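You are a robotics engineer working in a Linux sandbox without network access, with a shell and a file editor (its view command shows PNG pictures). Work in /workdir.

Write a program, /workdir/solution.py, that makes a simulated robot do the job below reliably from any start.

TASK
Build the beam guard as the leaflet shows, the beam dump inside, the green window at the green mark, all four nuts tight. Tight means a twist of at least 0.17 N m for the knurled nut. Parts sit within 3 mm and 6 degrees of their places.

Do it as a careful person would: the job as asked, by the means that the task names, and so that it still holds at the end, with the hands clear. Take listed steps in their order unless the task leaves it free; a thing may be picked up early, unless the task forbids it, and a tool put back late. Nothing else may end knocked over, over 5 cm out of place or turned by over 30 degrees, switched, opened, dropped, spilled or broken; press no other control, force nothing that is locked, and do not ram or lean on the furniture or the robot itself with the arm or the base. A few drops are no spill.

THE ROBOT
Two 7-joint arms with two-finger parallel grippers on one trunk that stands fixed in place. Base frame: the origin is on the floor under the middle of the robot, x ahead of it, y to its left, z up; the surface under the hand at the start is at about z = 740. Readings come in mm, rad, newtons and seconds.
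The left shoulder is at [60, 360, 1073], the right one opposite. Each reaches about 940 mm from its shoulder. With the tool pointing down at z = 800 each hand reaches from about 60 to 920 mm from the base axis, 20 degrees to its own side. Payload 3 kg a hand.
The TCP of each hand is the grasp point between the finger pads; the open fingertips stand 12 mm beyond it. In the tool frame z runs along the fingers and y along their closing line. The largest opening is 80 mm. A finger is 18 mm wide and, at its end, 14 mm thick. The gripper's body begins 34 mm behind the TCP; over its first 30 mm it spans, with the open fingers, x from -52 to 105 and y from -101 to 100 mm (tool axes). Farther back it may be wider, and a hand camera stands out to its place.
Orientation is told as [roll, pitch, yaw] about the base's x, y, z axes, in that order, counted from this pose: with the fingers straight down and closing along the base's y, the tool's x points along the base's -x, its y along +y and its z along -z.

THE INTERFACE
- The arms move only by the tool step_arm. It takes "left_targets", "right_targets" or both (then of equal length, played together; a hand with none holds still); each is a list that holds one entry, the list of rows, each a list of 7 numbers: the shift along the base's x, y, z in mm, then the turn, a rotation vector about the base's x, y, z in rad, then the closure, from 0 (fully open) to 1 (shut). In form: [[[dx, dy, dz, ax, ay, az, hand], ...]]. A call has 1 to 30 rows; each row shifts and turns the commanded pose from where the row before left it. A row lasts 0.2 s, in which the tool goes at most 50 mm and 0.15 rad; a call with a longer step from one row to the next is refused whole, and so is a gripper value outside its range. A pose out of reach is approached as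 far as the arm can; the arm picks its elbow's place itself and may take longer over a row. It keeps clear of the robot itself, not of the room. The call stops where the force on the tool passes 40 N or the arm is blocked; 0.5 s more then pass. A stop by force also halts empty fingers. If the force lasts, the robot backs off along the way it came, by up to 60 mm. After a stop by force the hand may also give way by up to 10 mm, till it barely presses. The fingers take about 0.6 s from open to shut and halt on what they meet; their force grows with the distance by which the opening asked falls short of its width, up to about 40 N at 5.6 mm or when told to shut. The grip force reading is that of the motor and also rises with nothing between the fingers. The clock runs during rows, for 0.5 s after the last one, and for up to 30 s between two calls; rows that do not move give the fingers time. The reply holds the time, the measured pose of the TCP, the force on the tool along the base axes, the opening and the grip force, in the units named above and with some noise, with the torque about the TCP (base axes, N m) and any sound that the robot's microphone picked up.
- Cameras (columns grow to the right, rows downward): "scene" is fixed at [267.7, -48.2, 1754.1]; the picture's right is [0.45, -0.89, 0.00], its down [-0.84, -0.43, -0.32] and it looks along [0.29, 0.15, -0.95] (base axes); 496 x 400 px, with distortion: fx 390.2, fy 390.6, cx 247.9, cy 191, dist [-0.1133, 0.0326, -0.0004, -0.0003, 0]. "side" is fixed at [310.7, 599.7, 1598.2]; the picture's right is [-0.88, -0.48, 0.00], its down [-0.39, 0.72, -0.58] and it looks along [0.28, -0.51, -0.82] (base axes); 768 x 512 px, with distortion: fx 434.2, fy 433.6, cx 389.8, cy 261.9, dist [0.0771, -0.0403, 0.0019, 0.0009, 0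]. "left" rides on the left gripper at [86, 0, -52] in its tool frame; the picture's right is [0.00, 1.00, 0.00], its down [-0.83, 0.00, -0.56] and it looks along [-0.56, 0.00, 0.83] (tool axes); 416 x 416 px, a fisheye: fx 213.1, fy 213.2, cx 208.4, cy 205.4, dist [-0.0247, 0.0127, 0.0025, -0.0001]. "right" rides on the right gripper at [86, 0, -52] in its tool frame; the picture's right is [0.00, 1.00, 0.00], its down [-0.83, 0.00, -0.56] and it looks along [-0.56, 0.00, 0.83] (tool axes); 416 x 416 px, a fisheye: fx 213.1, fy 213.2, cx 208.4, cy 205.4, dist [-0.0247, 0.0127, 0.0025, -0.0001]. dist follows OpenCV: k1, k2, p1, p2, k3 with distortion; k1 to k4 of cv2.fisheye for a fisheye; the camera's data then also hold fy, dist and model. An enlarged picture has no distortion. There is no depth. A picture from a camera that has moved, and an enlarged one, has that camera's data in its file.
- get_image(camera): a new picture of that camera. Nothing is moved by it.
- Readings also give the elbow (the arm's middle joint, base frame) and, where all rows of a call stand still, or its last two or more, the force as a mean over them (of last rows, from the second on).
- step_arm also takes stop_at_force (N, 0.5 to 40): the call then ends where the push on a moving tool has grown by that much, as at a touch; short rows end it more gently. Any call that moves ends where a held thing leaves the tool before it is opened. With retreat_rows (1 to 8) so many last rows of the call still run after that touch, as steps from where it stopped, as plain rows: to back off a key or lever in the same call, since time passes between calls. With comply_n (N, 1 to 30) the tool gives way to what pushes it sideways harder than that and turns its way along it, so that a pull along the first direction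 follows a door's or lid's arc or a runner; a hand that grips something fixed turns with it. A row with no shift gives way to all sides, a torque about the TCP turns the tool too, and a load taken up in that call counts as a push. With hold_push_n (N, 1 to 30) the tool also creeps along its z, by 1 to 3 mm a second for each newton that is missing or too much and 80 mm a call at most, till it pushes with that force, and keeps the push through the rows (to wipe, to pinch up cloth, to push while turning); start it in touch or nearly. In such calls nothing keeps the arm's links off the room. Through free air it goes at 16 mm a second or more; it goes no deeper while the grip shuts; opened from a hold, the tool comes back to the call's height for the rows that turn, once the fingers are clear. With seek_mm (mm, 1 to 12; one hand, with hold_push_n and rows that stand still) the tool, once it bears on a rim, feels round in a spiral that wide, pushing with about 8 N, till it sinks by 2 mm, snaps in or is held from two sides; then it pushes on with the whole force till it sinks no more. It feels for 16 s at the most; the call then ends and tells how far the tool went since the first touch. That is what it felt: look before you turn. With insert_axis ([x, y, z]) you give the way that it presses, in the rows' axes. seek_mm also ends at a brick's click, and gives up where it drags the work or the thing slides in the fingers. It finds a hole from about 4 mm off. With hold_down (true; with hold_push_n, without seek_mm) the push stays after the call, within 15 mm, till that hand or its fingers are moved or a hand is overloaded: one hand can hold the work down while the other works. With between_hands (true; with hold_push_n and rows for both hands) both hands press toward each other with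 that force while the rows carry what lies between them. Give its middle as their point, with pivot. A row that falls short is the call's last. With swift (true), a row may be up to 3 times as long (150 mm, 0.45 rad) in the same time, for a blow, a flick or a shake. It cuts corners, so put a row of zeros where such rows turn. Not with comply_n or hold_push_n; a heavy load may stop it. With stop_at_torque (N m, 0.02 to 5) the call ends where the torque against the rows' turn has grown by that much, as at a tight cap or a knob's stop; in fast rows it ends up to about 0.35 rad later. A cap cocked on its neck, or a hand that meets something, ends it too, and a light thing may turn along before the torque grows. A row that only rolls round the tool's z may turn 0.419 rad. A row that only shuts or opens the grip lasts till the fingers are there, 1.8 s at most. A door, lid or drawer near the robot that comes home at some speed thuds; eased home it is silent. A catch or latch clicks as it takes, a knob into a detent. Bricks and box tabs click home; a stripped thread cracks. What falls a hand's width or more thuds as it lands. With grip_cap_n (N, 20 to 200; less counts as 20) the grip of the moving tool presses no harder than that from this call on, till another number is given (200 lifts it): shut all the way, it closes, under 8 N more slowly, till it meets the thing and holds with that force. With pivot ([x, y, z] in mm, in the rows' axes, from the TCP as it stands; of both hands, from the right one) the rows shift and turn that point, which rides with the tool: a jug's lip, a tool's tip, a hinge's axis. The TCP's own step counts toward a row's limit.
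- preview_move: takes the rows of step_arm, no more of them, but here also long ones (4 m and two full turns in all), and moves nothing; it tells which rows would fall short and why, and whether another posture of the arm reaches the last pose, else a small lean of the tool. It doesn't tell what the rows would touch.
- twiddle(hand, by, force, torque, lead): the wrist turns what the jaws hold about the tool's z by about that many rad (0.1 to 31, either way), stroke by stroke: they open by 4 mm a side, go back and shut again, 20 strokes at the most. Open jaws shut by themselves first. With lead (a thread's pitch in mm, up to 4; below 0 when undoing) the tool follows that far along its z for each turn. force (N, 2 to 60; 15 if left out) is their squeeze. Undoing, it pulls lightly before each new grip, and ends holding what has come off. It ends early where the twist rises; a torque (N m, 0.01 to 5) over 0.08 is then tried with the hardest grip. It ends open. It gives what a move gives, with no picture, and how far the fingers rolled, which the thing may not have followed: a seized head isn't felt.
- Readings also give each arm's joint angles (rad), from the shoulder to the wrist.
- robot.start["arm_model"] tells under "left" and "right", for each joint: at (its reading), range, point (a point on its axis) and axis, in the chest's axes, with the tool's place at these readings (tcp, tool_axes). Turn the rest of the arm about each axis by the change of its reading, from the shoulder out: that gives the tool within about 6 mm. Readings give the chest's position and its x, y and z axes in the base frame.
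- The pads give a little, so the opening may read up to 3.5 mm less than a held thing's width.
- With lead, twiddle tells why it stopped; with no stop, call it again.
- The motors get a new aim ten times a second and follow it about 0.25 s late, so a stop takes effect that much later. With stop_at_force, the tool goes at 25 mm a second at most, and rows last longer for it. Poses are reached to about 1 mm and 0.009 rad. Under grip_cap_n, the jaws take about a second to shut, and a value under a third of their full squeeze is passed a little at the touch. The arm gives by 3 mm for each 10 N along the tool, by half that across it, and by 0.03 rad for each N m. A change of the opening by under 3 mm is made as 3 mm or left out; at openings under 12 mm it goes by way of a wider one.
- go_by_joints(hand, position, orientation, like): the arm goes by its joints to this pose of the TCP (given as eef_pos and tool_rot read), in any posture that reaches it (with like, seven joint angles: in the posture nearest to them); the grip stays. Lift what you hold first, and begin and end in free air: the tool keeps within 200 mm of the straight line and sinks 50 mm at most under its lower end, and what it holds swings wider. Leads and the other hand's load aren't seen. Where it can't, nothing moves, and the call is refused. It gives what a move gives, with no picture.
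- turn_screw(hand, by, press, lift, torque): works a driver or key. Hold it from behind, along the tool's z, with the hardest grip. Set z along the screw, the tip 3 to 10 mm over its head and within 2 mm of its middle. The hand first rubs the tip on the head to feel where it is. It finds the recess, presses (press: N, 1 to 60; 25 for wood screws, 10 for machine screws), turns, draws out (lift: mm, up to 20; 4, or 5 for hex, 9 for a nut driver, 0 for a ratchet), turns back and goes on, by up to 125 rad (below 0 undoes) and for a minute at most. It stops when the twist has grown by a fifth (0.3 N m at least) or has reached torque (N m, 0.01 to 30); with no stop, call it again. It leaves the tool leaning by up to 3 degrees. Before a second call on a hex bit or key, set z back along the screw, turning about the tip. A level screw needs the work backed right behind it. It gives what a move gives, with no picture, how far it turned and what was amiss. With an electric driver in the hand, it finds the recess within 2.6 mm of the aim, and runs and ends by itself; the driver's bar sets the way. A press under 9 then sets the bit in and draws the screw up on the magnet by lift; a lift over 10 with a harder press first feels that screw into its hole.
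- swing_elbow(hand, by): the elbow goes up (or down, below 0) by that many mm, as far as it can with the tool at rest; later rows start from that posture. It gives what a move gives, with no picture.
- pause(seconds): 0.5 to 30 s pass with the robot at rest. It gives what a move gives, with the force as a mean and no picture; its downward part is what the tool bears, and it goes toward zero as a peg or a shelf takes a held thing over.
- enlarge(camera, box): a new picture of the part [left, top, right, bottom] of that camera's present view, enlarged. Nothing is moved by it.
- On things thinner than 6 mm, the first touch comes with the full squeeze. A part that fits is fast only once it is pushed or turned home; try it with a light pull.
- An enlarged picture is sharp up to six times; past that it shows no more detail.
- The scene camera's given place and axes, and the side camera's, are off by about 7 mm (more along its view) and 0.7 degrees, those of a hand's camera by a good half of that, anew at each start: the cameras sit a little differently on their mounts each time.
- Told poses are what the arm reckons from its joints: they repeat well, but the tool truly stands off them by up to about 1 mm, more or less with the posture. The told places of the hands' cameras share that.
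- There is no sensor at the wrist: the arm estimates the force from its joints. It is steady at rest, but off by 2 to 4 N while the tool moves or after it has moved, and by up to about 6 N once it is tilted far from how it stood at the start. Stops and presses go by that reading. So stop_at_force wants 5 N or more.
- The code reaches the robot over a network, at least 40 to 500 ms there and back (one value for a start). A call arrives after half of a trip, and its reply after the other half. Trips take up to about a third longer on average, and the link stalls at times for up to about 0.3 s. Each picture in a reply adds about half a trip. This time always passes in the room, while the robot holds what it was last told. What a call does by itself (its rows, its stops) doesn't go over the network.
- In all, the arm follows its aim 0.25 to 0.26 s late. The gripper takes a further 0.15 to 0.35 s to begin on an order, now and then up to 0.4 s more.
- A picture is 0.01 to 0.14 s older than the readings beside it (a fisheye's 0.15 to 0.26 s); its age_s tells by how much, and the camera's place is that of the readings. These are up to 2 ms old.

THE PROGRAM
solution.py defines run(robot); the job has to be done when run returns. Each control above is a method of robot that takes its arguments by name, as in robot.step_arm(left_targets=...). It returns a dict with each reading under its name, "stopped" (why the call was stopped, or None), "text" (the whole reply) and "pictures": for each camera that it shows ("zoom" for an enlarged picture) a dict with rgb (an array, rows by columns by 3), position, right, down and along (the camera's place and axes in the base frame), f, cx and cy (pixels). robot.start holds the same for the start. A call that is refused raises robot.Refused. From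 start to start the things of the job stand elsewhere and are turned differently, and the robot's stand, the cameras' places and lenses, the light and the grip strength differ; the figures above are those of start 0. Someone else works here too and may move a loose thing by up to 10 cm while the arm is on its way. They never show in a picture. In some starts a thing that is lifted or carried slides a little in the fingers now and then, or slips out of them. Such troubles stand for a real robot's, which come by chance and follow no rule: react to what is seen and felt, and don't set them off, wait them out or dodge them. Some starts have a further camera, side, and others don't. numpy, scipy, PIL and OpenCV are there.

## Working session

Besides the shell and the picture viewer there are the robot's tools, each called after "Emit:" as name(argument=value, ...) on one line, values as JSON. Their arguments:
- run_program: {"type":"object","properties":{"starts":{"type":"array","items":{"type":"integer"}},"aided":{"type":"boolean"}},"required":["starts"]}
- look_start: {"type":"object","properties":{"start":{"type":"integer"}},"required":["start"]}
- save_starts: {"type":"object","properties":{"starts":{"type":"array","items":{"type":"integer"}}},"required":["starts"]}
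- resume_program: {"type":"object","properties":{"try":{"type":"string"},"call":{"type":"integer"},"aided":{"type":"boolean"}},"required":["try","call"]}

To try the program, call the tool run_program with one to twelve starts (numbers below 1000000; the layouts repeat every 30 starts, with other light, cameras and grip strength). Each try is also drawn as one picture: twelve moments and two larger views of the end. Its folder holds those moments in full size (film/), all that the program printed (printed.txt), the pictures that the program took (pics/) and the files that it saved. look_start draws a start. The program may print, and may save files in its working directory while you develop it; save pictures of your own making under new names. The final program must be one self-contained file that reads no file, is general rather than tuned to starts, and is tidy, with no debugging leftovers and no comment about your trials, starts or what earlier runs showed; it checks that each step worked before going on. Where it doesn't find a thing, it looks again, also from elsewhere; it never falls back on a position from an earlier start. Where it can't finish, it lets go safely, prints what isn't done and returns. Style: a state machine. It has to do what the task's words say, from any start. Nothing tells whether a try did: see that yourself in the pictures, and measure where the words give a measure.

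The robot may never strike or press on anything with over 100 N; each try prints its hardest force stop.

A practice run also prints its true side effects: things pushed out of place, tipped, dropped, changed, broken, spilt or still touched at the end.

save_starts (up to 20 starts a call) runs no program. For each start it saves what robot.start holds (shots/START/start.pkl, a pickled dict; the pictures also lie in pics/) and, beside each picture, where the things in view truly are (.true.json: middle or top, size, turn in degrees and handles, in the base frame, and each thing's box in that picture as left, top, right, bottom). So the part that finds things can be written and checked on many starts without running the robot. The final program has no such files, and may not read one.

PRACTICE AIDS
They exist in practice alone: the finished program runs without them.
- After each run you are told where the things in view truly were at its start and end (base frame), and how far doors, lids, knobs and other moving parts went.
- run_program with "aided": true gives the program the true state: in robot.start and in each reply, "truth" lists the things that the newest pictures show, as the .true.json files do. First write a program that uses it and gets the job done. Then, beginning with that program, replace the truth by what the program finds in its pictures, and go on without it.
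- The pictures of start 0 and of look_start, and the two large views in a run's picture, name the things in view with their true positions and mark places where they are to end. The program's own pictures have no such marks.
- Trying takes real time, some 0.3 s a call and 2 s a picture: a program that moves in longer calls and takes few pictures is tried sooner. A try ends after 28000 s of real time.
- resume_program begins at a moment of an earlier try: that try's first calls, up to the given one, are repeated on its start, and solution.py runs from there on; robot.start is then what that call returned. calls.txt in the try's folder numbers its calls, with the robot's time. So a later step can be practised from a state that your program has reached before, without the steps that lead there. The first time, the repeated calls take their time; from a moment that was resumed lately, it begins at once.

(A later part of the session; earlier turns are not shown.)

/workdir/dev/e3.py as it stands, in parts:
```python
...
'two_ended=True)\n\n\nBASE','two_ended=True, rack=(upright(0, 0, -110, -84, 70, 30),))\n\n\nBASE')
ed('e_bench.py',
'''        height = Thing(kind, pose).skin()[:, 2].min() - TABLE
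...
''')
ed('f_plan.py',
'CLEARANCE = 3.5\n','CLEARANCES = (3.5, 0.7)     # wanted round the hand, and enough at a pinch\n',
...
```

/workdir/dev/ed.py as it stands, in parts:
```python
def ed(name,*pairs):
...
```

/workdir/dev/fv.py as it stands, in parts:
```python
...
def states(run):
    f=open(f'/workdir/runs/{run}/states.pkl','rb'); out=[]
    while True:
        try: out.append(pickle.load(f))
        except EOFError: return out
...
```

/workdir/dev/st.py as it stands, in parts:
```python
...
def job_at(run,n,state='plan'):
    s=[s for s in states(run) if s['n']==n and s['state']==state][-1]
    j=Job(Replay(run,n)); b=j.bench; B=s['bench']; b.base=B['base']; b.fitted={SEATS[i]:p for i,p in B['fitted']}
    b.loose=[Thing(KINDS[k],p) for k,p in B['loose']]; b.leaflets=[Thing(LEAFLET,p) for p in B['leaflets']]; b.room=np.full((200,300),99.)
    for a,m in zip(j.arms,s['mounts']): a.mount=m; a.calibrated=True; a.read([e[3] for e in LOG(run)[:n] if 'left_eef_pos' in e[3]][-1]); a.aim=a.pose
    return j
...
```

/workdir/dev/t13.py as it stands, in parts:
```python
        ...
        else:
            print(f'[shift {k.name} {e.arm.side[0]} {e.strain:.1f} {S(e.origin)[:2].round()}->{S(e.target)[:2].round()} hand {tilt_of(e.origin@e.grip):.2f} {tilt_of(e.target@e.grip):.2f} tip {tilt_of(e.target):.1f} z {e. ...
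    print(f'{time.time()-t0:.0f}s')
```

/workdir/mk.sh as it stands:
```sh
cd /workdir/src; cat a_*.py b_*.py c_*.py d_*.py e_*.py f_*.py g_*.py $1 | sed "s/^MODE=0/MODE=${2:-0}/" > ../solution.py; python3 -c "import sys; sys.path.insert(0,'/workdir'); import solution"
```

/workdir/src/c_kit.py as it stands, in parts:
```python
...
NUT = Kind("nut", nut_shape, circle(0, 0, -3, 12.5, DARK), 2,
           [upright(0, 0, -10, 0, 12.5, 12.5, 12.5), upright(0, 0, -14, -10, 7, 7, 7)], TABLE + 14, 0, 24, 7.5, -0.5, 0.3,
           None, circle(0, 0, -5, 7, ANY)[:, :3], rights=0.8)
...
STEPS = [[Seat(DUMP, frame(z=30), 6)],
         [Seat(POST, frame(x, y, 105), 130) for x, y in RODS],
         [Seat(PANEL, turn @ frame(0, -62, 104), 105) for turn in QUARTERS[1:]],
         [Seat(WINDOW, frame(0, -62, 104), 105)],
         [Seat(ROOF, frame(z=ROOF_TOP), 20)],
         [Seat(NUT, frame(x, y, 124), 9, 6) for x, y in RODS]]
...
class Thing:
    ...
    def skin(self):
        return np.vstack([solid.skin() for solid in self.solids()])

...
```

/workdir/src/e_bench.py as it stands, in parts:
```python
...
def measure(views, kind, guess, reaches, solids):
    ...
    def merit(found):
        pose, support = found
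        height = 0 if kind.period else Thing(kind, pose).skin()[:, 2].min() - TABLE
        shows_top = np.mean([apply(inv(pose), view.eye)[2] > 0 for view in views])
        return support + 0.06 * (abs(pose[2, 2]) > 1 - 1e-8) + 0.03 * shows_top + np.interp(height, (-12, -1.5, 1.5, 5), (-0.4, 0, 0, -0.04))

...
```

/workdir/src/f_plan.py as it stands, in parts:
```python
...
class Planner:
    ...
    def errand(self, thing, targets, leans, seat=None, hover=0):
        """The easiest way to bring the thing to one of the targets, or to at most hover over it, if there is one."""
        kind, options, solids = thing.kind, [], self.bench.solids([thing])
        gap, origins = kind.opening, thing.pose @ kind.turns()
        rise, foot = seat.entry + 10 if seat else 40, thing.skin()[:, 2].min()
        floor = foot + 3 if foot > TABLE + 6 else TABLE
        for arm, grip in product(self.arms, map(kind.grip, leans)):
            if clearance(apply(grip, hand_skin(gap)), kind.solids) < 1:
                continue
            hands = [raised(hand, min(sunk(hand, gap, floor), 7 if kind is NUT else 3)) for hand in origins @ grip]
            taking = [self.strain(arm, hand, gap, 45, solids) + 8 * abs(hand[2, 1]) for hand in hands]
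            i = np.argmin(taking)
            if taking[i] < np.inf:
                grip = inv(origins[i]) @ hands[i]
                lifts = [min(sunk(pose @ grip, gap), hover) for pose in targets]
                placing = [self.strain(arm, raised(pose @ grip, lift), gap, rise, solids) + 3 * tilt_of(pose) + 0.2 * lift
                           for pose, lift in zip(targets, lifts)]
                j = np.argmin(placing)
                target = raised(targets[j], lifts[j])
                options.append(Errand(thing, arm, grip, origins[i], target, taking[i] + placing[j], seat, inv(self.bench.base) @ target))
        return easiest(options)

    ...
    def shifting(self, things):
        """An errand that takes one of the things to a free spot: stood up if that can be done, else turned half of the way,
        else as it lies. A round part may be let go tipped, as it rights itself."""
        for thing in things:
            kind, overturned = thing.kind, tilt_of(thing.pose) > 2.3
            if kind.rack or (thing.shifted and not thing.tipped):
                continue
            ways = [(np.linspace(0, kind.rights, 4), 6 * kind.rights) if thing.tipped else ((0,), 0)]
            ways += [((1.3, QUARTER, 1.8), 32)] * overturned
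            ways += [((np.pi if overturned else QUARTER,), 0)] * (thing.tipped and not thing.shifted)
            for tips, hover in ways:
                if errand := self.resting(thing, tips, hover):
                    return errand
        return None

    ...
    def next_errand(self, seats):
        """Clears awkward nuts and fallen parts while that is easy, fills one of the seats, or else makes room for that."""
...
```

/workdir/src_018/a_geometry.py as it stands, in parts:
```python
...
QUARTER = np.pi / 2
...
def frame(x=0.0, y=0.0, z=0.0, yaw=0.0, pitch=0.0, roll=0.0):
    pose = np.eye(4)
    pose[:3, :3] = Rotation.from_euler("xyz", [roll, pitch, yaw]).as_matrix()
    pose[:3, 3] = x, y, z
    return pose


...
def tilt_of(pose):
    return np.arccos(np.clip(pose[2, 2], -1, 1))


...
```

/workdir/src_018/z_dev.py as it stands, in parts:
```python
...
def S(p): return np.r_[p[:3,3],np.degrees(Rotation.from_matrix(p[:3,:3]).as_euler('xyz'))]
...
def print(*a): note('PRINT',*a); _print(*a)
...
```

```bash
cd /workdir/dev; cat > e4.py <<'E'
from ed import ed
ed('e_bench.py','height = 0 if kind.period else','height = 0 if kind.rack else')
ed('f_plan.py',
'''            ways += [((1.3, QUARTER, 1.8), 32)] * overturned
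            ways += [((np.pi if overturned else QUARTER,), 0)] * (thing.tipped and not thing.shifted)
''','''            if overturned:
                ways.append(((1.3, QUARTER, 1.8), 32))
            if thing.tipped and not thing.shifted:
                ways.append(((np.pi if overturned else QUARTER,), 0))
''')
E
python3 e4.py; cat > t33.py <<'E'
from st import *
for run,n,state,kind,pose in(('018_start7',1153,'plan',NUT,frame(526,8,740,0,np.pi)),('018_start7',1153,'plan',NUT,frame(400,150,740,0,np.pi)),('018_start7',1153,'plan',NUT,frame(400,150,752,0.3,QUARTER)),('018_start7',1153,'plan',NUT,frame(585,-65,878)),('018_start7',1153,'plan',NUT,frame(585,-65,864,0,np.pi)),('018_start7',1153,'plan',NUT,frame(585,-65,876,1,QUARTER))):
    j=job_at(run,n,state); b=j.bench; b.room=[s for s in states(run) if s['n']==n and s['state']=='plan'][0]['bench']['room'].astype(float); b.leaflets=job_at(run,44).bench.leaflets
    b.loose=[Thing(kind,pose)]; t=time.time(); print(S(pose).round(),end=': ')
    for i in range(5):
        e=j.planner.next_errand([s for s in STEPS[-1] if s not in b.fitted])
        if not e: print('STUCK',end=''); break
        print(f'[{e.arm.side[0]} {e.strain:.1f} ->{S(e.target)[:2].round()} hand {tilt_of(e.origin@e.grip):.2f} {tilt_of(e.target@e.grip):.2f} tip {tilt_of(e.target):.1f} low {Thing(kind,e.target).skin()[:,2].min()-740:.0f}]',end=' ')
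        if e.seat: break
        e.thing.shifted=True; m=Thing(kind,e.target).middle; tl=tilt_of(e.target)
        e.thing.pose=frame(*m[:2],754) if tl<.9 else frame(*m[:2],740,0,np.pi) if tl>2.5 else frame(*m[:2],752,1,QUARTER)
    print(f'{time.time()-t:.0f}s')
E
(python3 t33.py &  python3 t13.py 2 11 15 23; wait) 2>&1 | cut -c1-600
```

```text
<sys>:0: UserWarning: Gimbal lock detected. Setting third angle to zero since it is not possible to uniquely determine all angles.
[526.   8. 740. 180.   0. 180.]: [l 17.2 ->[456.  78.] hand 0.34 1.00 tip 1.8 low 19] [l 7.3 ->[488. 103.] hand 0.42 0.35 tip 0.8 low 3] [r 3.1 ->[642. -53.] hand 0.00 0.00 tip 0.0 low 131] 4s
[400. 150. 740. 180.   0. 180.]: [l 15.8 ->[406. 108.] hand 0.34 1.00 tip 1.8 low 19] [l 7.4 ->[368.  93.] hand 0.42 0.35 tip 0.8 low 3] [r 3.1 ->[642. -53.] hand 0.00 0.00 tip 0.0 low 131] 3s
[400. 150. 752. -17.  90.   0.]: [r 7.3 ->[424. 180.] hand 0.07 0.70 tip 0.8 low 3] [r 3.1 ->[642. -53.] hand 0.00 0.00 tip 0.0 low 131] 2s
[585. -65. 878.   0.   0.   0.]: [r 5.6 ->[642. -53.] hand 0.00 0.00 tip 0.0 low 131] 0s
[585. -65. 864. 180.   0. 180.]: [l 17.5 ->[506.  88.] hand 0.54 0.80 tip 1.8 low 5] [l 7.3 ->[538. 113.] hand 0.42 0.35 tip 0.8 low 3] [r 3.2 ->[642. -53.] hand 0.00 0.00 tip 0.0 low 131] 6s
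[585. -65. 876. -57.  90.   0.]: [l 10.6 ->[507.  88.] hand 0.07 0.70 tip 0.8 low 3] [r 3.1 ->[642. -53.] hand 0.00 0.00 tip 0.0 low 131] 3s
== 2 out of reach 0 | [shift nut l 5.3 [412.  91.]->[ 360. -290.] hand 0.00 0.00 tip 0.0 z 3], [shift nut r 9.4 [425. 169.]->[327. 178.] hand 0.14 0.20 tip 0.8 z 5], [shift nut r 6.3 [327. 178.]->[352. 137.] hand 0.05 0.05 tip 0.8 z 5], [shift nut r 6.3 [352. 137.]->[328. 179.] hand 0.05 0.32 tip 0.5 z 5], [shift nut r 5.9 [328. 179.]->[351. 139.] hand 0.08 0.18 tip 0.3 z 4], ml, sl, sr, sl, sl, er, er, el, or, ol, ul [21, 21], ur [21, 21], ur [21, 21], ul [21, 21], 13s
== 11 out of reach 0 | [shift nut l 9.6 [399. -57.]->[333.  82.] hand 0.22 0.50 tip 0.8 z 5], [shift nut r 5.0 [333.  82.]->[371.  92.] hand 0.10 0.17 tip 0.5 z 5], [shift nut r 5.8 [371.  92.]->[330.  80.] hand 0.53 0.00 tip 0.0 z 3], ml, sl, sl, sl, sl, er, er, er, or, or, ul [21, 21], ur [21, 21], ul [21, 21], ul [21, 21], 11s
== 15 out of reach 0 | [shift nut r 3.0 [ 490. -175.]->[ 440. -230.] hand 0.00 0.00 tip 0.0 z 3], [shift beam dump l 8.0 [714. 128.]->[ 400. -140.] hand 0.20 0.20 tip 0.0 z 3], ml, sl, sr, sl, [shift post r 13.3 [ 889. -201.]->[ 410. -310.] hand 1.00 1.00 tip 0.0 z 3], sr, er, er, er, or, ol, ur [21, 21], ul [21, 21], ur [21, 21], ul [21, 21], 7s
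== 23 out of reach 0 | [shift post l 2.4 [677.  93.]->[ 380. -210.] hand 0.00 0.00 tip 0.0 z 3], ml, sl, sl, sr, sr, er, er, er, or, ol, ur [21, 21], ul [21, 21], ul [21, 21], ul [21, 21], 8s
```

```bash
cd /workdir/dev; python3 - <<'E'
from ed import ed
ed('f_plan.py','+ 3 * tilt_of(pose) + 0.2 * lift','+ 6 * tilt_of(pose) + 0.2 * lift')
E
sed -i 's/if tilt_of(e.target)<.5 else/if tilt_of(e.target)<k.rights+.1 else/' t13.py; cd ..; sh mk.sh z_dev.py 4
```

```text
(no output)
```

Emit:
run_program(starts=[15,17,18,23])

```text
start 15: the program ran to its end; ended at 1668 s after 903 calls; force stops 0; side effects: guard dump was dropped, not set down; guard post was dropped, not set down; picture: runs/019_start15/film.png
truly, at the start (base frame, mm): guard base middle [600.0, -58.0, 809.0], turned -90.0 degrees; beam dump middle [714.0, 128.0, 758.0], turned -81.0 degrees; guard panel middle [707.0, -245.0, 798.0], turned -92.0 degrees; guard panel middle [581.0, -240.0, 798.0], turned -92.0 degrees; guard panel middle [665.0, -243.0, 798.0], turned -92.0 degrees; laser window middle [623.0, -241.0, 798.0], turned -92.0 degrees; slotted post middle [651.0, 107.0, 795.0], turned 106.0 degrees; slotted post middle [617.0, -356.0, 795.0], turned 58.0 degrees; slotted post middle [889.0, -201.0, 795.0], turned 123.0 degrees; slotted post middle [654.0, 230.0, 795.0], turned 29.0 degrees; guard roof middle [491.0, 211.0, 755.0], turned -42.0 degrees; knurled nut middle [434.0, 39.0, 755.0], turned -167.0 degrees; knurled nut middle [381.0, 3.0, 747.0], turned 59.0 degrees; knurled nut middle [396.0, -61.0, 747.0], turned 180.0 degrees; knurled nut middle [490.0, -175.0, 747.0], turned 175.0 degrees; panel rack middle [644.0, -242.0, 753.0], turned -92.0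 degrees
truly, at the end (base frame, mm): guard base middle [601.0, -58.0, 809.0], turned -90.0 degrees; beam dump middle [601.0, -58.0, 766.0], turned 8.0 degrees; guard panel middle [709.0, -244.0, 798.0], turned -92.0 degrees; guard panel middle [581.0, -240.0, 798.0], turned -92.0 degrees; guard panel middle [665.0, -243.0, 798.0], turned -92.0 degrees; laser window middle [623.0, -241.0, 798.0], turned -92.0 degrees; slotted post middle [716.0, 6.0, 764.0], turned -180.0 degrees; slotted post middle [539.0, -120.0, 804.0], turned 0.0 degrees; slotted post middle [662.0, -119.0, 804.0], turned 90.0 degrees; slotted post middle [538.0, 4.0, 804.0], turned 0.0 degrees; guard roof middle [491.0, 211.0, 755.0], turned -42.0 degrees; knurled nut middle [434.0, 39.0, 755.0], turned -167.0 degrees; knurled nut middle [381.0, 3.0, 747.0], turned 59.0 degrees; knurled nut middle [396.0, -61.0, 747.0], turned 180.0 degrees; knurled nut middle [437.0, -173.0, 747.0], turned 63.0 degrees; spacer sleeve middle [440.0, -580.0, 761.0], turned -90.0 degrees
SET_DOWN: the beam dump has slipped out
SET_DOWN: the beam dump has slipped out
SET_DOWN: the nut has slipped out
INSERT: the post has slipped out
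PICK: the right arm was held up (stopped in row 10 (right hand): the arm was blocked (hand on something outside); the commanded pose is now the measured one)
SEARCH: the right arm was held up (out of reach)
PLAN: no post is to be had
PLAN: no post is to be had
PLAN: no post is to be had
PLAN: no post is to be had
PLAN: no post is to be had
SEARCH: the right arm was held up (out of reach)
Not done: post not fitted, blue panel not fitted, blue panel not fitted, blue panel not fitted, green window not fitted, roof not fitted, nut not fitted, nut not fitted, nut not fitted, nut not fitted

start 17: the program ran to its end; ended at 2510 s after 1435 calls; force stops 0; side effects: none; picture: runs/019_start17/film.png
truly, at the start (base frame, mm): guard base middle [546.0, -116.0, 809.0], turned -89.0 degrees; beam dump middle [594.0, 18.0, 758.0], turned -109.0 degrees; guard panel middle [534.0, -301.0, 798.0], turned -79.0 degrees; guard panel middle [410.0, -324.0, 798.0], turned -79.0 degrees; guard panel middle [493.0, -309.0, 798.0], turned -79.0 degrees; laser window middle [452.0, -317.0, 798.0], turned -79.0 degrees; slotted post middle [300.0, -194.0, 795.0], turned -40.0 degrees; slotted post middle [588.0, -428.0, 795.0], turned 22.0 degrees; slotted post middle [661.0, -442.0, 795.0], turned -98.0 degrees; slotted post middle [587.0, 181.0, 795.0], turned 118.0 degrees; guard roof middle [462.0, 80.0, 755.0], turned -90.0 degrees; knurled nut middle [309.0, -54.0, 747.0], turned 163.0 degrees; knurled nut middle [313.0, -126.0, 747.0], turned 77.0 degrees; knurled nut middle [410.0, -158.0, 750.0], turned 55.0 degrees; knurled nut middle [347.0, -284.0, 747.0], turned 24.0 degrees; panel rack middle [472.0, -313.0, 753.0], turned -79.0 degrees
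truly, at the end (base frame, mm): guard base middle [545.0, -117.0, 809.0], turned -89.0 degrees; beam dump middle [545.0, -117.0, 766.0], turned -130.0 degrees; guard panel middle [607.0, -115.0, 806.0], turned -89.0 degrees; guard panel middle [547.0, -179.0, 806.0], turned -178.0 degrees; guard panel middle [545.0, -56.0, 806.0], turned -178.0 degrees; laser window middle [482.0, -118.0, 806.0], turned -88.0 degrees; slotted post middle [481.0, -57.0, 804.0], turned 90.0 degrees; slotted post middle [608.0, -177.0, 804.0], turned -88.0 degrees; slotted post middle [605.0, -53.0, 804.0], turned -89.0 degrees; slotted post middle [485.0, -180.0, 804.0], turned -179.0 degrees; guard roof middle [544.0, -117.0, 874.0], turned 91.0 degrees; knurled nut middle [605.0, -53.0, 871.0], turned -146.0 degrees; knurled nut middle [484.0, -180.0, 871.0], turned 53.0 degrees; knurled nut middle [481.0, -56.0, 871.0], turned -65.0 degrees; knurled nut middle [588.0, -111.0, 761.0], turned 47.0 degrees; vee block middle [463.0, -577.0, 762.0], turned 0.0 degrees
PICK: the left arm was held up (out of reach)
The green window stops 99 mm over its place.
The green window stops 106 mm over its place.
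The green window stops 97 mm over its place.
The green window stops 91 mm over its place.
INSERT: the green window does not go in
INSERT: the roof has slipped out
INSERT: the nut has slipped out
The nut is not where it was seen.
INSERT: the nut has slipped out
The nut is not where it was seen.
The nut is not where it was seen.
INSERT: the nut has slipped out
PLAN: no nut is to be had
PLAN: no nut is to be had
The nut is not where it was seen.
The nut is not where it was seen.
The nut is not where it was seen.
The nut is not where it was seen.
The nut is not where it was seen.
Not done: nut not fitted

start 18: the program ran to its end; ended at 579 s after 359 calls; force stops 0; side effects: guard post was dropped, not set down; guard dump was dropped, not set down; picture: runs/019_start18/film.png
truly, at the start (base frame, mm): guard base middle [512.0, -89.0, 809.0], turned -93.0 degrees; beam dump middle [612.0, 72.0, 758.0], turned -108.0 degrees; guard panel middle [646.0, -287.0, 798.0], turned -91.0 degrees; guard panel middle [520.0, -286.0, 798.0], turned -91.0 degrees; guard panel middle [604.0, -287.0, 798.0], turned -91.0 degrees; laser window middle [562.0, -287.0, 798.0], turned -91.0 degrees; slotted post middle [322.0, -270.0, 795.0], turned 175.0 degrees; slotted post middle [654.0, -157.0, 795.0], turned 171.0 degrees; slotted post middle [439.0, -275.0, 795.0], turned 118.0 degrees; slotted post middle [540.0, 35.0, 795.0], turned 94.0 degrees; guard roof middle [405.0, 171.0, 755.0], turned -22.0 degrees; knurled nut middle [380.0, -15.0, 755.0], turned -88.0 degrees; knurled nut middle [299.0, -20.0, 747.0], turned 45.0 degrees; knurled nut middle [382.0, -99.0, 755.0], turned -88.0 degrees; knurled nut middle [338.0, -196.0, 747.0],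 turned -69.0 degrees; end stop middle [517.0, -480.0, 767.0], turned 0.0 degrees
truly, at the end (base frame, mm): guard base middle [512.0, -89.0, 809.0], turned -93.0 degrees; beam dump middle [439.0, 221.0, 765.0], turned -29.0 degrees; guard panel middle [646.0, -287.0, 798.0], turned -91.0 degrees; guard panel middle [520.0, -286.0, 798.0], turned -91.0 degrees; guard panel middle [604.0, -287.0, 798.0], turned -91.0 degrees; laser window middle [562.0, -287.0, 798.0], turned -91.0 degrees; slotted post middle [322.0, -270.0, 795.0], turned 175.0 degrees; slotted post middle [654.0, -157.0, 795.0], turned 171.0 degrees; slotted post middle [439.0, -275.0, 795.0], turned 118.0 degrees; slotted post middle [620.0, 130.0, 795.0], turned -180.0 degrees; guard roof middle [404.0, 170.0, 755.0], turned -22.0 degrees; knurled nut middle [380.0, -14.0, 755.0], turned -89.0 degrees; knurled nut middle [299.0, -20.0, 747.0], turned 45.0 degrees; knurled nut middle [568.0, 183.0, 747.0], turned -73.0 degrees; knurled nut middle [338.0, -196.0, 747.0], turned -69.0 degrees; vee block middle [463.0, -569.0, 762.0], turned 0.0 degrees
SET_DOWN: the nut has slipped out
INSERT: the beam dump has slipped out
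SET_DOWN: the post has slipped out
SET_DOWN: the beam dump has slipped out
The beam dump is not where it was seen.
INSERT: the beam dump has slipped out
Not done: beam dump not fitted, post not fitted, post not fitted, post not fitted, post not fitted, blue panel not fitted, blue panel not fitted, blue panel not fitted, green window not fitted, roof not fitted, nut not fitted, nut not fitted, nut not fitted, nut not fitted

start 23: the program ran to its end; ended at 570 s after 335 calls; force stops 0; side effects: guard post was dropped, not set down; guard dump was dropped, not set down; picture: runs/019_start23/film.png
truly, at the start (base frame, mm): guard base middle [550.0, -6.0, 809.0], turned -86.0 degrees; beam dump middle [659.0, 149.0, 758.0], turned 80.0 degrees; guard panel middle [640.0, -242.0, 798.0], turned -83.0 degrees; guard panel middle [515.0, -256.0, 798.0], turned -83.0 degrees; guard panel middle [598.0, -246.0, 798.0], turned -83.0 degrees; laser window middle [556.0, -251.0, 798.0], turned -83.0 degrees; slotted post middle [677.0, 93.0, 795.0], turned 96.0 degrees; slotted post middle [691.0, -57.0, 795.0], turned 139.0 degrees; slotted post middle [456.0, -344.0, 795.0], turned 70.0 degrees; slotted post middle [639.0, 244.0, 795.0], turned -129.0 degrees; guard roof middle [477.0, 227.0, 755.0], turned 20.0 degrees; knurled nut middle [343.0, 17.0, 747.0], turned 86.0 degrees; knurled nut middle [412.0, -9.0, 755.0], turned -90.0 degrees; knurled nut middle [353.0, -138.0, 747.0], turned 72.0 degrees; knurled nut middle [342.0, -84.0, 747.0], turned -31.0 degrees; panel rack middle [577.0, -249.0, 753.0], turned -83.0 degrees
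truly, at the end (base frame, mm): guard base middle [550.0, -6.0, 809.0], turned -86.0 degrees; beam dump middle [541.0, -165.0, 760.0], turned 101.0 degrees; guard panel middle [640.0, -242.0, 798.0], turned -83.0 degrees; guard panel middle [515.0, -256.0, 798.0], turned -83.0 degrees; guard panel middle [598.0, -247.0, 798.0], turned -83.0 degrees; laser window middle [556.0, -251.0, 798.0], turned -83.0 degrees; slotted post middle [379.0, -209.0, 795.0], turned 120.0 degrees; slotted post middle [691.0, -57.0, 795.0], turned 139.0 degrees; slotted post middle [456.0, -344.0, 795.0], turned 70.0 degrees; slotted post middle [639.0, 244.0, 795.0], turned -129.0 degrees; guard roof middle [477.0, 227.0, 755.0], turned 20.0 degrees; knurled nut middle [343.0, 17.0, 747.0], turned 86.0 degrees; knurled nut middle [412.0, -9.0, 755.0], turned -90.0 degrees; knurled nut middle [353.0, -138.0, 747.0], turned 72.0 degrees; knurled nut middle [342.0, -84.0, 747.0], turned -31.0 degrees; spacer sleeve middle [390.0, -580.0, 761.0], turned -90.0 degrees
SET_DOWN: the post has slipped out
The beam dump is not where it was seen.
The beam dump is not where it was seen.
INSERT: the beam dump has slipped out
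SET_DOWN: the beam dump has slipped out
INSERT: the beam dump has slipped out
Not done: beam dump not fitted, post not fitted, post not fitted, post not fitted, post not fitted, blue panel not fitted, blue panel not fitted, blue panel not fitted, green window not fitted, roof not fitted, nut not fitted, nut not fitted, nut not fitted, nut not fitted
```

```bash
cd /workdir/runs; for r in 019_start23 019_start18; do awk '$1>=44' $r/notes.txt | grep -v "base base\|seat \|feel\|SOUND\|load \|== INSERT\|== CHECK\|== RECOVER\|STOP" | cut -c1-170 | sed 's/  */ /g' | head -52; echo; done
```

```text
44 60 mount right [ 1.17 -3.66 -0.25 0.18 0.12 -0.09] [549.29 -5.78 754. -0. -0. -86.32]
44 60 parts post[690 -57 850 0] post[676 93 850 0] post[639 244 850 0] post[ 455 -344 850 0] anel[ 640 -242 848 0] anel[ 514 -256 849 0] anel[ 597 -
44 60 == PICK post left [ 676.45 92.72 849.97 -0. -0. -174.96] -> [ 380. -210. 853. 0. 0. -150.] strain 2.4
51 94 loose post 0.88 [677.06 92.39 849.98 0. 5.95] d [-0.12 -0.05 0. 0. ]
55 99 loose post 0.86 [677.07 92.42 849.7 0. 5.93] d [ 1.7 1.4 4.73 -0.03]
59 107 == SET_DOWN
62 111 INJECT post [380.2, -210.0, 976.8]
63 115 PRINT SET_DOWN: the post has slipped out
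68 125 == SEARCH
89 142 hunt 0.85 12s
89 142 strays post [ 378. -209. 795.][ 0. 0. 29.]
89 142 == PICK beam dump left [ 659.26 148.79 776.35 0. -0. -120. ] -> [549.29 -5.78 784. -0. -0. -86.32] strain 10.8
98 174 loose dump 0.97 [658.94 148.4 775.74 -0. 0. ] d [ 0.08 -0.12 -0.06 0. ]
102 182 PRINT The beam dump is not where it was seen.
102 182 loose dump 0.50 [ 659.04 147.66 738.75 0.06 -180. ] d [ 0.01 -0.08 -0.47 -0. ]
102 182 == SEARCH
124 204 hunt 0.76 3s
124 204 strays beam dump [607. 193. 758.][ 180. 0. -126.]
124 204 == PICK beam dump left [ 606.67 192.63 740.43 180. 0. -125.91] -> [ 351.24 314.82 769.05 180. -76.87 -120. ] strain 22.5
130 222 loose dump 0.96 [607.19 193.59 737.55 0. -22.65] d [-0.03 -0.08 -0.06 0. ]
134 230 loose dump 0.99 [607.54 193.31 739.53 -0. 97.17] d [-0.16 -0.06 -0.09 -0. ]
140 242 == SET_DOWN
149 258 == PICK beam dump right [ 351.24 314.82 766.05 180. -76.87 -120. ] -> [354.31 102.53 784.18 0. -28.65 120. ] strain 12.3
157 274 loose dump 0.75 [364.87 352.54 759.53 89.34 50.74] d [10.62 12.5 1.38 0.07]
157 274 == PICK beam dump left [364.87 352.54 759.53 0. 89.35 59.22] -> [341.37 110. 784.18 0. 28.65 180. ] strain 9.8
164 289 loose dump 0.91 [ 364.77 353.37 756.9 89.4 -120.53] d [ 0.06 0.04 -0.09 0. ]
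168 298 loose dump 0.75 [ 364.79 353.57 756.52 88.34 -120.46] d [ 0.44 0.13 0.09 -0. ]
172 306 == SET_DOWN
185 330 == PICK beam dump right [350. 110. 776. 0. 0. 180.] -> [550.15 -5.33 784.21 0. 0. 93.76] strain 7.2
195 349 PRINT The beam dump is not where it was seen.
195 349 loose dump 0.21 [340.62 106.75 764.91 83.86 0.34] d [-6.91 3.25 -8.62 -0.04]
195 349 == SEARCH
216 369 hunt 0.76 2s
216 369 strays beam dump [371. 106. 758.][0. 0. 0.]
216 369 == PICK beam dump right [371.17 106.37 776.07 -0. -0. 180. ] -> [549.66 -5.82 783.74 0. 0. 78.6 ] strain 10.1
221 379 loose dump 0.95 [370.92 106.49 775.43 0. 0. ] d [-2.57 0.14 -7.63 0. ]
227 390 loose dump 0.98 [370.89 106.6 775.35 0.42 0. ] d [-0.03 0.11 -0.08 0. ]
232 399 INJECT beam dump [522.6, 10.5, 921.1]
233 405 PRINT INSERT: the beam dump has slipped out
238 414 == SEARCH
259 432 hunt 0.78 4s
259 432 strays beam dump [527. 8. 773.][-180. 0. -157.]
259 432 == PICK beam dump right [526.97 7.59 755.44 180. 0. -82.27] -> [350. 100. 743. 180. 0. -0.] strain 26.1
266 458 loose dump 1.00 [526.34 7.76 754.36 0.06 180. ] d [ 0.01 0.07 -0.3 0. ]
266 458 == PICK beam dump right [526.35 7.69 790.06 0. -0. -0. ] -> [340. 160. 779. 0. 0. 0.] strain 7.5
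271 466 loose dump 1.00 [526.75 7.32 789.98 -0. 0. ] d [0.04 0.02 0.04 0. ]
275 474 loose dump 1.00 [526.58 7.72 790.45 -0. 0. ] d [ 0.1 0.09 -0.18 0. ]
279 481 == SET_DOWN
280 482 INJECT beam dump [394.6, 116.2, 921.4]
281 487 PRINT SET_DOWN: the beam dump has slipped out
286 497 == SEARCH
307 514 hunt 0.64 3s

44 61 mount right [ 1.69 1.6 -5.96 0.02 -0.28 0.05] [511.93 -89.4 754. -0. 0. -92.83]
44 61 parts post[540 35 850 0] post[ 655 -157 850 0] post[ 439 -275 850 0] post[ 322 -270 850 0] anel[ 646 -288 848 0] anel[ 520 -286 849 0] ane
44 61 == PICK nut left [381.81 -98.47 761.79 0. 0. -75. ] -> [560. 170. 757. 0. 0. -60.] strain 5.7
51 94 loose nut 0.85 [381.42 -98.41 763.68 0.38 0. ] d [-0.39 0.05 1.89 0. ]
57 104 loose nut 0.84 [381.74 -98.92 762.71 1.23 0.04] d [ 0.32 -0.48 -0.79 0.04]
63 113 == SET_DOWN
64 115 INJECT nut [559.5, 169.3, 914.0]
65 119 PRINT SET_DOWN: the nut has slipped out
70 128 == SEARCH
91 145 hunt 0.99 0.35 0.36 9s
91 145 strays nut [568. 183. 749.][-0. -0. 0.] [611. 372. 759.][ 0. 61. 0.] [442. 379. 752.][-180. 86. -112.]
91 145 == PICK beam dump left [ 612.49 72.08 775.14 0. -0. -120. ] -> [511.93 -89.4 784. 0. 0. -2.83] strain 11.1
98 169 loose dump 0.99 [611.75 71.6 775.44 0. 0. ] d [-1.85 -2.49 -6.7 0. ]
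104 179 loose dump 0.87 [611.81 71.36 776.18 0. 0. ] d [ 0.02 -0.29 -0.14 -0. ]
109 188 INJECT beam dump [598.7, 50.3, 922.2]
110 192 PRINT INSERT: the beam dump has slipped out
115 201 == SEARCH
136 219 hunt 0.75 2s
136 219 strays beam dump [579. 17. 759.][-0. 0. -0.]
136 219 == PICK post left [539.74 35.01 849.93 0. -0. -86.55] -> [620. 130. 853. 0. 0. 0.] strain 2.4
141 231 loose post 0.93 [539.45 34.85 849.64 0. 3.74] d [-0.03 0.03 -0. 0. ]
147 239 loose post 0.92 [539.6 34.74 850.05 -0. 3.75] d [ 0.07 -0.08 0.09 0. ]
151 246 == SET_DOWN
151 246 INJECT post [539.8, 34.8, 998.8]
152 250 PRINT SET_DOWN: the post has slipped out
157 260 == SEARCH
178 277 hunt 0.91 0.30 20s
178 277 strays post [540. 36. 795.][ 0. -0. 4.]
178 277 == PICK post left [540.16 35.68 850.12 0. 0. -86.19] -> [620. 130. 853. 0. 0. 0.] strain 2.4
183 309 loose post 0.90 [540.07 35.5 850.07 0. 4.07] d [ 0.01 -0.06 0.02 0. ]
189 316 loose post 0.91 [540.5 35.24 849.67 -0. 3.77] d [0.06 0.06 0.14 0. ]
193 324 == SET_DOWN
204 342 == PICK beam dump left [578.7 17.08 776.84 -0. -0. -90. ] -> [ 430. 300. 779. 0. 0. -120.] strain 9.1
210 351 loose dump 0.94 [579.06 16.77 775.76 -0.33 0. ] d [ 0.36 -0.32 -1.09 0. ]
215 360 loose dump 0.93 [579.07 16.43 776.19 -0. -0. ] d [-0.01 -0.34 -0.09 -0. ]
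219 368 == SET_DOWN
219 368 INJECT beam dump [579.0, 19.3, 922.1]
220 372 PRINT SET_DOWN: the beam dump has slipped out
225 382 == SEARCH
246 400 hunt 0.84 4s
246 400 strays beam dump [575. 16. 758.][-0. -0. 0.]
246 400 == PICK beam dump left [575.05 16.09 776.46 0. -0. -90. ] -> [ 430. 300. 779. 0. 0. -120.] strain 8.4
251 414 loose dump 0.96 [574.9 16.23 775.9 -0. 0. ] d [-0.15 0.14 -0.56 0. ]
256 423 loose dump 0.94 [574.95 16.08 775.82 -0. 0. ] d [-1.19 1.53 4.92 0. ]
261 433 == SET_DOWN
273 451 == PICK beam dump left [ 430. 300. 776. 0. 0. -120.] -> [511.88 -89.64 784.22 -0. 0. -92.86] strain 7.4
279 458 loose dump 0.93 [ 429.01 300.57 774.97 -0. -120. ] d [ 2.27 -1.16 -8.03 0. ]
283 466 PRINT The beam dump is not where it was seen.
283 466 loose dump 0.50 [ 429.23 300.65 775.42 -0. -120. ] d [ 2.1 -1.69 -6.55 0. ]
283 466 == SEARCH
305 488 hunt 0.85 6s
305 488 strays beam dump [370. 355. 758.][-0. -0. -0.]
```

```bash
cd /workdir/runs; cat > ../dev/nt.sh <<'E'
# notes of a run between two calls, condensed
awk -v a=$2 -v b=${3:-99999} '$1>=a && $1<=b' /workdir/runs/$1/notes.txt | grep -v "${4:-base base\|seat \|feel\|SOUND\|load \|== INSERT\|== CHECK\|== RECOVER\|STOP\|stroke\|== SET_DOWN\|== TIGHTEN}" | sed 's/  */ /g; s/\[ /[/g; s/ d \[.*//; s/\([0-9]\)\.[0-9]*\([] ]\)/\1\2/4g' | cut -c1-${W:-150}
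E
grep -n "INJECT\|slipped" 019_start15/notes.txt 019_start17/notes.txt | cut -c1-110; sh ../dev/nt.sh 019_start15 440 | head -40
```

```text
019_start15/notes.txt:14:67 125 INJECT beam dump [711.6, 127.2, 920.9]
019_start15/notes.txt:15:68 130 PRINT SET_DOWN: the beam dump has slipped out
019_start15/notes.txt:26:112 196 INJECT beam dump [487.8, 254.0, 919.9]
019_start15/notes.txt:27:113 201 PRINT SET_DOWN: the beam dump has slipped out
019_start15/notes.txt:51:190 316 INJECT nut [437.3, -172.5, 911.5]
019_start15/notes.txt:52:191 322 PRINT SET_DOWN: the nut has slipped out
019_start15/notes.txt:89:313 522 INJECT post [659.8, 18.1, 999.4]
019_start15/notes.txt:90:314 528 PRINT INSERT: the post has slipped out
019_start17/notes.txt:170:540 866 INJECT roof [490.2, 14.0, 918.2]
019_start17/notes.txt:171:541 870 PRINT INSERT: the roof has slipped out
019_start17/notes.txt:193:618 1024 INJECT nut [472.0, -20.9, 912.7]
019_start17/notes.txt:194:619 1028 PRINT INSERT: the nut has slipped out
019_start17/notes.txt:244:822 1407 INJECT nut [544.8, -108.2, 1029.7]
019_start17/notes.txt:245:823 1413 PRINT INSERT: the nut has slipped out
019_start17/notes.txt:270:929 1608 INJECT nut [340.0, 28.1, 910.8]
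019_start17/notes.txt:271:930 1612 PRINT INSERT: the nut has slipped out
445 764 parts post[891 -201 848 0] anel[582 -240 849 0] anel[712 -245 849 0] anel[666 -243 849 0] ndow[623 -241 850 0] roof[492 211 770 0] nut[396 -61
445 764 hunt 0.42 0.37 0.31 0 16s
445 764 strays post [719. 9. 759.][89 75 67] [568 -386 793][-52 45 -46] [662 -402 763][-84 -52 84]
445 764 == SEARCH
468 817 hunt 0.48 17s
468 817 strays post
468 817 == SEARCH
491 862 hunt 0.30 0.20 0.32 18s
491 862 strays post
491 862 == PICK post right [891.26 -201.36 848.45 -0 -0 31 ] -> [410 -310 853 0 0 150] strain 24.7
496 892 loose post 0.78 [889.93 -201.09 850 0 32]
501 902 loose post 0.78 [889.9 -201.02 850 0 32]
517 931 == PICK post right [410. -310. 850. 0 0 150] -> [662 -119 858 0 0 0] strain 5.2
525 946 loose post 0.85 [409.73 -309.27 849 0 150]
531 954 loose post 0.87 [409.77 -309.32 850 0 149]
556 996 PRINT PLAN: no post is to be had
560 1005 == SURVEY
580 1020 parts anel[712 -244 848 0] anel[665 -243 848 0] anel[581 -240 849 0] ndow[623 -242 849 0] roof[492 211 771 1] nut[381 4 754 8] nut[437 -173 7
580 1020 hunt 0.36 0.69 0.32 0 17s
580 1020 strays post [716. 6. 765.][-24 -80 2] [687 -294 769][-24 -73 22] [657 -397 783][-62 61 -60]
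580 1020 == SEARCH
603 1072 hunt 0.51 18s
603 1072 strays post
603 1072 == SEARCH
626 1118 hunt 0.27 0.22 19s
626 1118 strays post
626 1118 PRINT PLAN: no post is to be had
630 1148 == SURVEY
650 1163 parts anel[581 -240 850 0] anel[712 -244 848 0] anel[665 -243 848 0] ndow[623 -241 849 -2] roof[491 210 772 0] nut[437 -173 754 0] nut[381 3 
650 1163 hunt 0.43 0.18 0.32 13s
650 1163 strays post [666. -398. 783.][-70 65 -69] [722 4 764][-19 -80 -3] [666 -550 773][-64 77 -61]
650 1163 == SEARCH
673 1216 hunt 0.25 19s
673 1216 strays post
673 1216 == SEARCH
696 1263 hunt 0.81 19s
696 1263 strays post
696 1263 PRINT PLAN: no post is to be had
700 1295 == SURVEY
720 1310 parts anel[582 -240 847 0] anel[713 -244 848 0] anel[666 -243 848 0] ndow[625 -241 847 0] roof[492 211 769 0] nut[395 -60 754 0] nut[381 3 75
```

View /workdir/runs/019_start15/film.png

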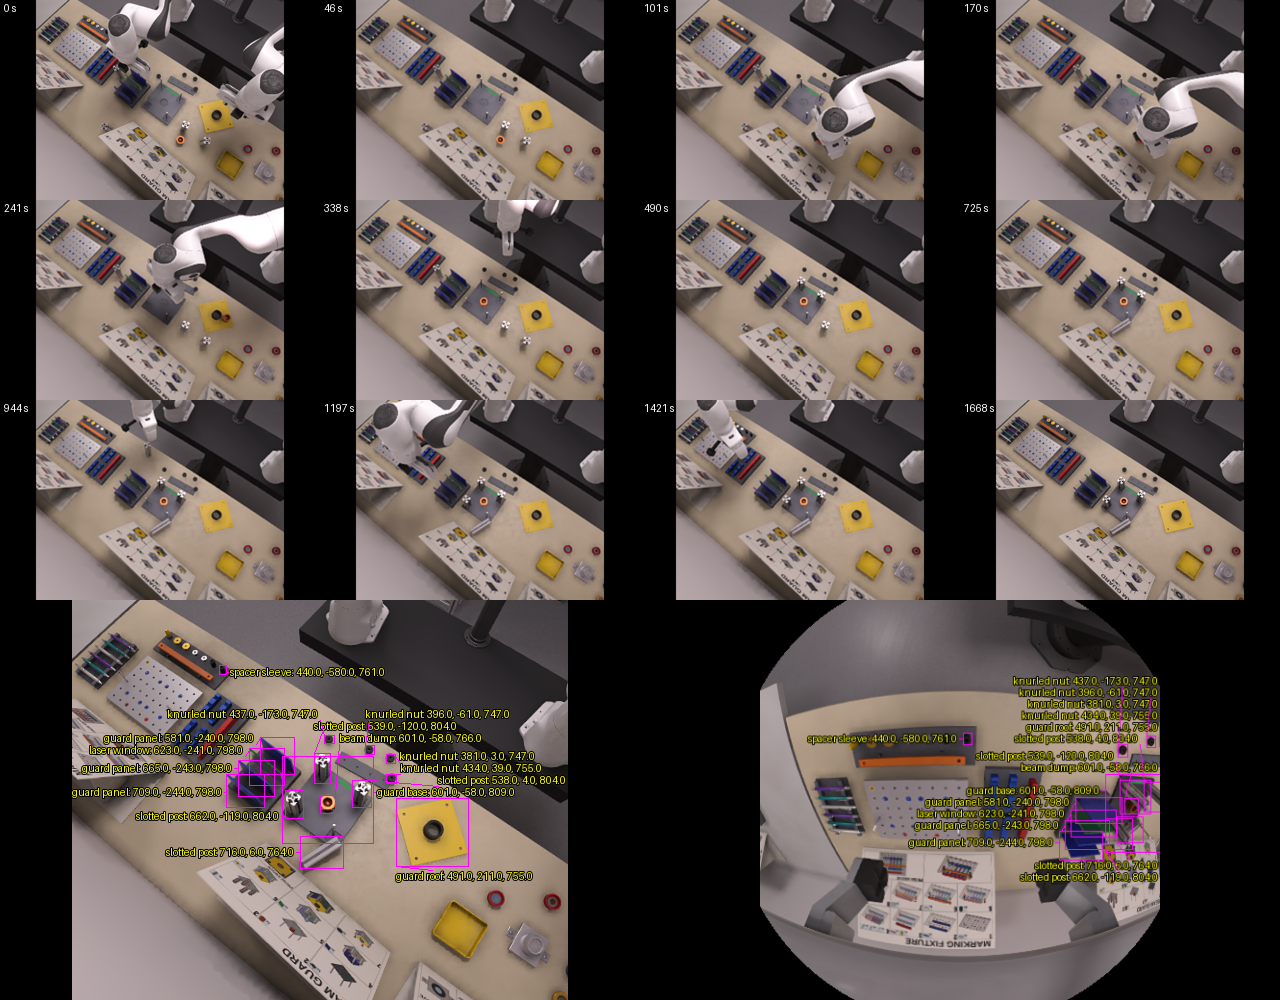

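```bash
cd /workdir/dev; W=200 sh nt.sh 019_start15 313 440 "base base\|seat \|SOUND\|load \|== INSERT\|== CHECK\|== RECOVER\|stroke"; echo; W=170 sh nt.sh 019_start17 400 | head -90
```

```text
313 522 INJECT post [659.8, 18.1, 999.4]
314 528 PRINT INSERT: the post has slipped out
324 547 == SEARCH
346 570 hunt 0.74 0.24 18s
346 570 strays post [715. 6. 765.][-23 -81 1]
346 570 == PICK post right [888.87 -201.15 850.92 0 0 31 ] -> [410 -300 853 0 0 120] strain 15.1
353 606 loose post 0.80 [889.69 -201.11 850 0 32]
355 613 feel 0.0 [1.3 0.3 -1]
357 614 loose post 0.71 [889.76 -201.22 850 0 32]
359 619 STOP stopped in row 10 (right hand): the arm was blocked (hand on something outside); the commanded pose is now the measured one
359 619 PRINT PICK: the right arm was held up (stopped in row 10 (right hand): the arm was blocked (hand on something outside); the commanded pose is now the measured one)
364 629 == SURVEY
384 644 parts post[889 -201 851 0] anel[581 -240 849 0] anel[665 -242 849 0] anel[712 -245 848 0] ndow[624 -241 848 0] roof[491 210 770 0] nut[381 3 754 0] nut[396 -60 755 0] nut[435 44 753 0] nut[437
384 644 hunt 0.67 0.26 0.27 0 16s
384 644 strays post [716. 7. 765.][-20 -81 -2] [848 -478 783][-61 46 -52] [669 -401 764][-80 50 -78]
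384 644 == SEARCH
407 698 hunt 0.39 19s
407 698 strays post
407 698 == SEARCH
421 740 PRINT SEARCH: the right arm was held up (out of reach)
425 749 == SURVEY

410 679 PRINT The green window stops 99 mm over its place.
422 692 PRINT The green window stops 106 mm over its place.
434 705 PRINT The green window stops 97 mm over its place.
444 717 PRINT The green window stops 91 mm over its place.
444 717 PRINT INSERT: the green window does not go in
459 742 == SURVEY
479 757 parts ndow[450 -314 857 0] roof[462 79 770 0] nut[309 -56 754 0] nut[311 -127 753 0] nut[411 224 759 0] nut[346 -285 752 0] leaf [821. -96. -2.] [1053 -564 -0] [7
479 757 == PICK green window left [450.1 -314.32 856.9 0 0 -74] -> [482 -119 857 -0 -0 -88 ] strain 5.3
488 784 loose ndow 0.49 [452.21 -315.68 859 11 101]
488 784 == PICK green window left [452.21 -315.68 859.45 -0 -11 -78] -> [484 -118 858 -0 -0 -88] strain 5.3
493 790 loose ndow 0.73 [452.5 -315.83 858 13 100]
499 798 loose ndow 0.67 [452.25 -315.54 858 14 100]
521 832 == PICK roof left [461.79 79.17 770.13 -0 -0 -89] -> [546 -117 890 -0 0 1] strain 8.1
528 844 loose roof 0.75 [462.08 79.86 770 -0 0 ]
534 855 loose roof 0.72 [461.76 79.6 770 -0 0]
540 866 INJECT roof [490.2, 14.0, 918.2]
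541 870 PRINT INSERT: the roof has slipped out
546 880 == SEARCH
567 900 hunt 0.21 0.63 24s
567 900 strays roof [505. 60. 749.][-3 4 49]
567 900 == PICK roof left [505.03 61.82 777.41 2 -3 -131] -> [545 -116 891 -0 0 1] strain 7.0
574 942 loose roof 0.80 [504.33 62.89 778 4 48]
580 952 loose roof 0.61 [503.97 62.5 777 4 48]
598 982 == PICK nut right [411.23 224.19 758.66 -0 -0 60 ] -> [482 -56 885 0 0 106] strain 3.2
607 1001 loose nut 0.91 [410.77 224.6 756 -0 -0 ]
613 1014 loose nut 0.82 [411.09 224.96 755 0 -0 ]
618 1024 INJECT nut [472.0, -20.9, 912.7]
619 1028 PRINT INSERT: the nut has slipped out
624 1038 == SEARCH
645 1058 hunt 0.29 0.40 0.67 0 0 13s
645 1058 strays nut [475. 21. 743.][-180 0 -126] [627 -53 760][180 83 179] [631 -163 769][0 83 176]
645 1058 == PICK nut right [475.12 21.04 738.34 180 0 144] -> [352 85 770 -180 -76 -60 ] strain 26.9
651 1089 loose nut 0.79 [477.24 20.58 748 6 0]
657 1101 loose nut 0.75 [474.29 23.52 746 47 134]
671 1130 == PICK nut right [352.43 85.78 767.46 -180 -76 -60 ] -> [353 190 758 0 -45 180 ] strain 11.5
677 1138 loose nut 0.33 [342.04 107.1 759 -84 -89]
677 1138 == PICK nut left [349.48 92.49 766.09 180 86 90] -> [327 60 758 0 30 180 ] strain 10.6
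684 1154 PRINT The nut is not where it was seen.
684 1154 loose nut 0.13 [353.48 100.98 763 86 -0]
684 1154 == SEARCH
707 1182 hunt 0.76 0.37 13s
707 1182 strays nut [341. 108. 749.][0 -0 -0] [525 242 757][180 62 77]
707 1182 == PICK nut right [340.8 107.71 754.2 0 -0 -0 ] -> [480 -56 882 0 0 106] strain 3.2
713 1210 loose nut 0.84 [341.03 107.89 754 0 -0 ]
717 1219 loose nut 0.88 [341.29 108.25 754 1 0]
803 1365 == PICK nut left [345.94 -284.65 752.32 -0 -0 -30 ] -> [604 -53 883 0 -0 -163] strain 3.4
813 1389 loose nut 0.79 [347.62 -284.73 753 0 -0 ]
817 1398 loose nut 0.84 [347.78 -284.26 755 4 -44 ]
822 1407 INJECT nut [544.8, -108.2, 1029.7]
823 1413 PRINT INSERT: the nut has slipped out
828 1424 == SEARCH
849 1443 hunt 0.31 0.24 0.36 9s
849 1443 strays nut [453. -185. 831.][0 45 -80] [721 -208 763][0 47 -1]
849 1443 == PICK nut right [453.36 -188.22 834.96 45 0 10] -> [340 70 757 0 0 0] strain 16.7
854 1466 PRINT The nut is not where it was seen.
854 1466 loose nut 0.33 [456.02 -187.64 824 88 -88]
854 1466 == SEARCH
875 1486 hunt 0.37 0.28 0.87 0 0 14s
875 1486 strays nut [627. -58. 767.][-0 90 1] [540 -258 756][180 71 9]
875 1486 == PICK nut left [308.74 -55.58 753.63 0 -0 -60 ] -> [605 -54 883 0 -0 -163] strain 3.5
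882 1522 loose nut 0.89 [308.48 -53.69 755 0 0 ]
888 1533 PRINT The nut is not where it was seen.
888 1533 loose nut 0.44 [307.26 -53.31 758 -0 0 ]
888 1533 == SEARCH
910 1556 hunt 0.78 0.46 0.36 9s
910 1556 strays nut [341. 28. 749.][-0 0 0] [507 -239 754][180 65 -76] [458 -248 755][-180 66 -77]
910 1556 == PICK nut right [341.18 28.47 753.62 -0 0 45 ] -> [605 -54 883 0 0 106] strain 3.3
920 1591 loose nut 0.88 [341.17 28.33 753 1 -0 ]
925 1601 loose nut 0.82 [340.25 28.39 755 4 -0]
929 1608 INJECT nut [340.0, 28.1, 910.8]
930 1612 PRINT INSERT: the nut has slipped out
935 1622 == SEARCH
956 1642 hunt 0.79 0.20 0.33 12s
956 1642 strays nut [339. 29. 749.][0 -0 -0]
956 1642 == PICK nut right [339.25 28.56 754.28 -0 -0 45 ] -> [604 -53 882 0 0 106] strain 3.3
961 1669 loose nut 0.90 [339.12 28.56 754 -0 -0 ]
966 1679 loose nut 0.86 [338.97 28.83 755 0 -0 ]
1069 1851 == PICK nut left [310.74 -127.19 753.13 -0 0 -165 ] -> [483 -181 883 0 -0 -163] strain 3.3
1078 1874 loose nut 0.87 [313.27 -126.43 754 -0 -0 ]
1084 1885 loose nut 0.80 [313.24 -126.19 754 -1 -0]
1172 2040 PRINT PLAN: no nut is to be had
1176 2060 == SURVEY
1196 2076 parts leaf [821. -96. -2.] [1053 -564 -0] [793 468 -1]
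1196 2076 hunt 0.44 0.37 0.46 0 9s
1196 2076 strays nut [459. -540. 748.][180 70 -84] [603 -537 752][0 45 -91] [500 -534 757][-180 70 -90]
1196 2076 == SEARCH
1219 2109 hunt 0.48 0.29 0.32 0 9s
1219 2109 strays nut [637. -82. 749.][-180 69 -175]
1219 2109 PRINT PLAN: no nut is to be had
1223 2133 == SURVEY
```

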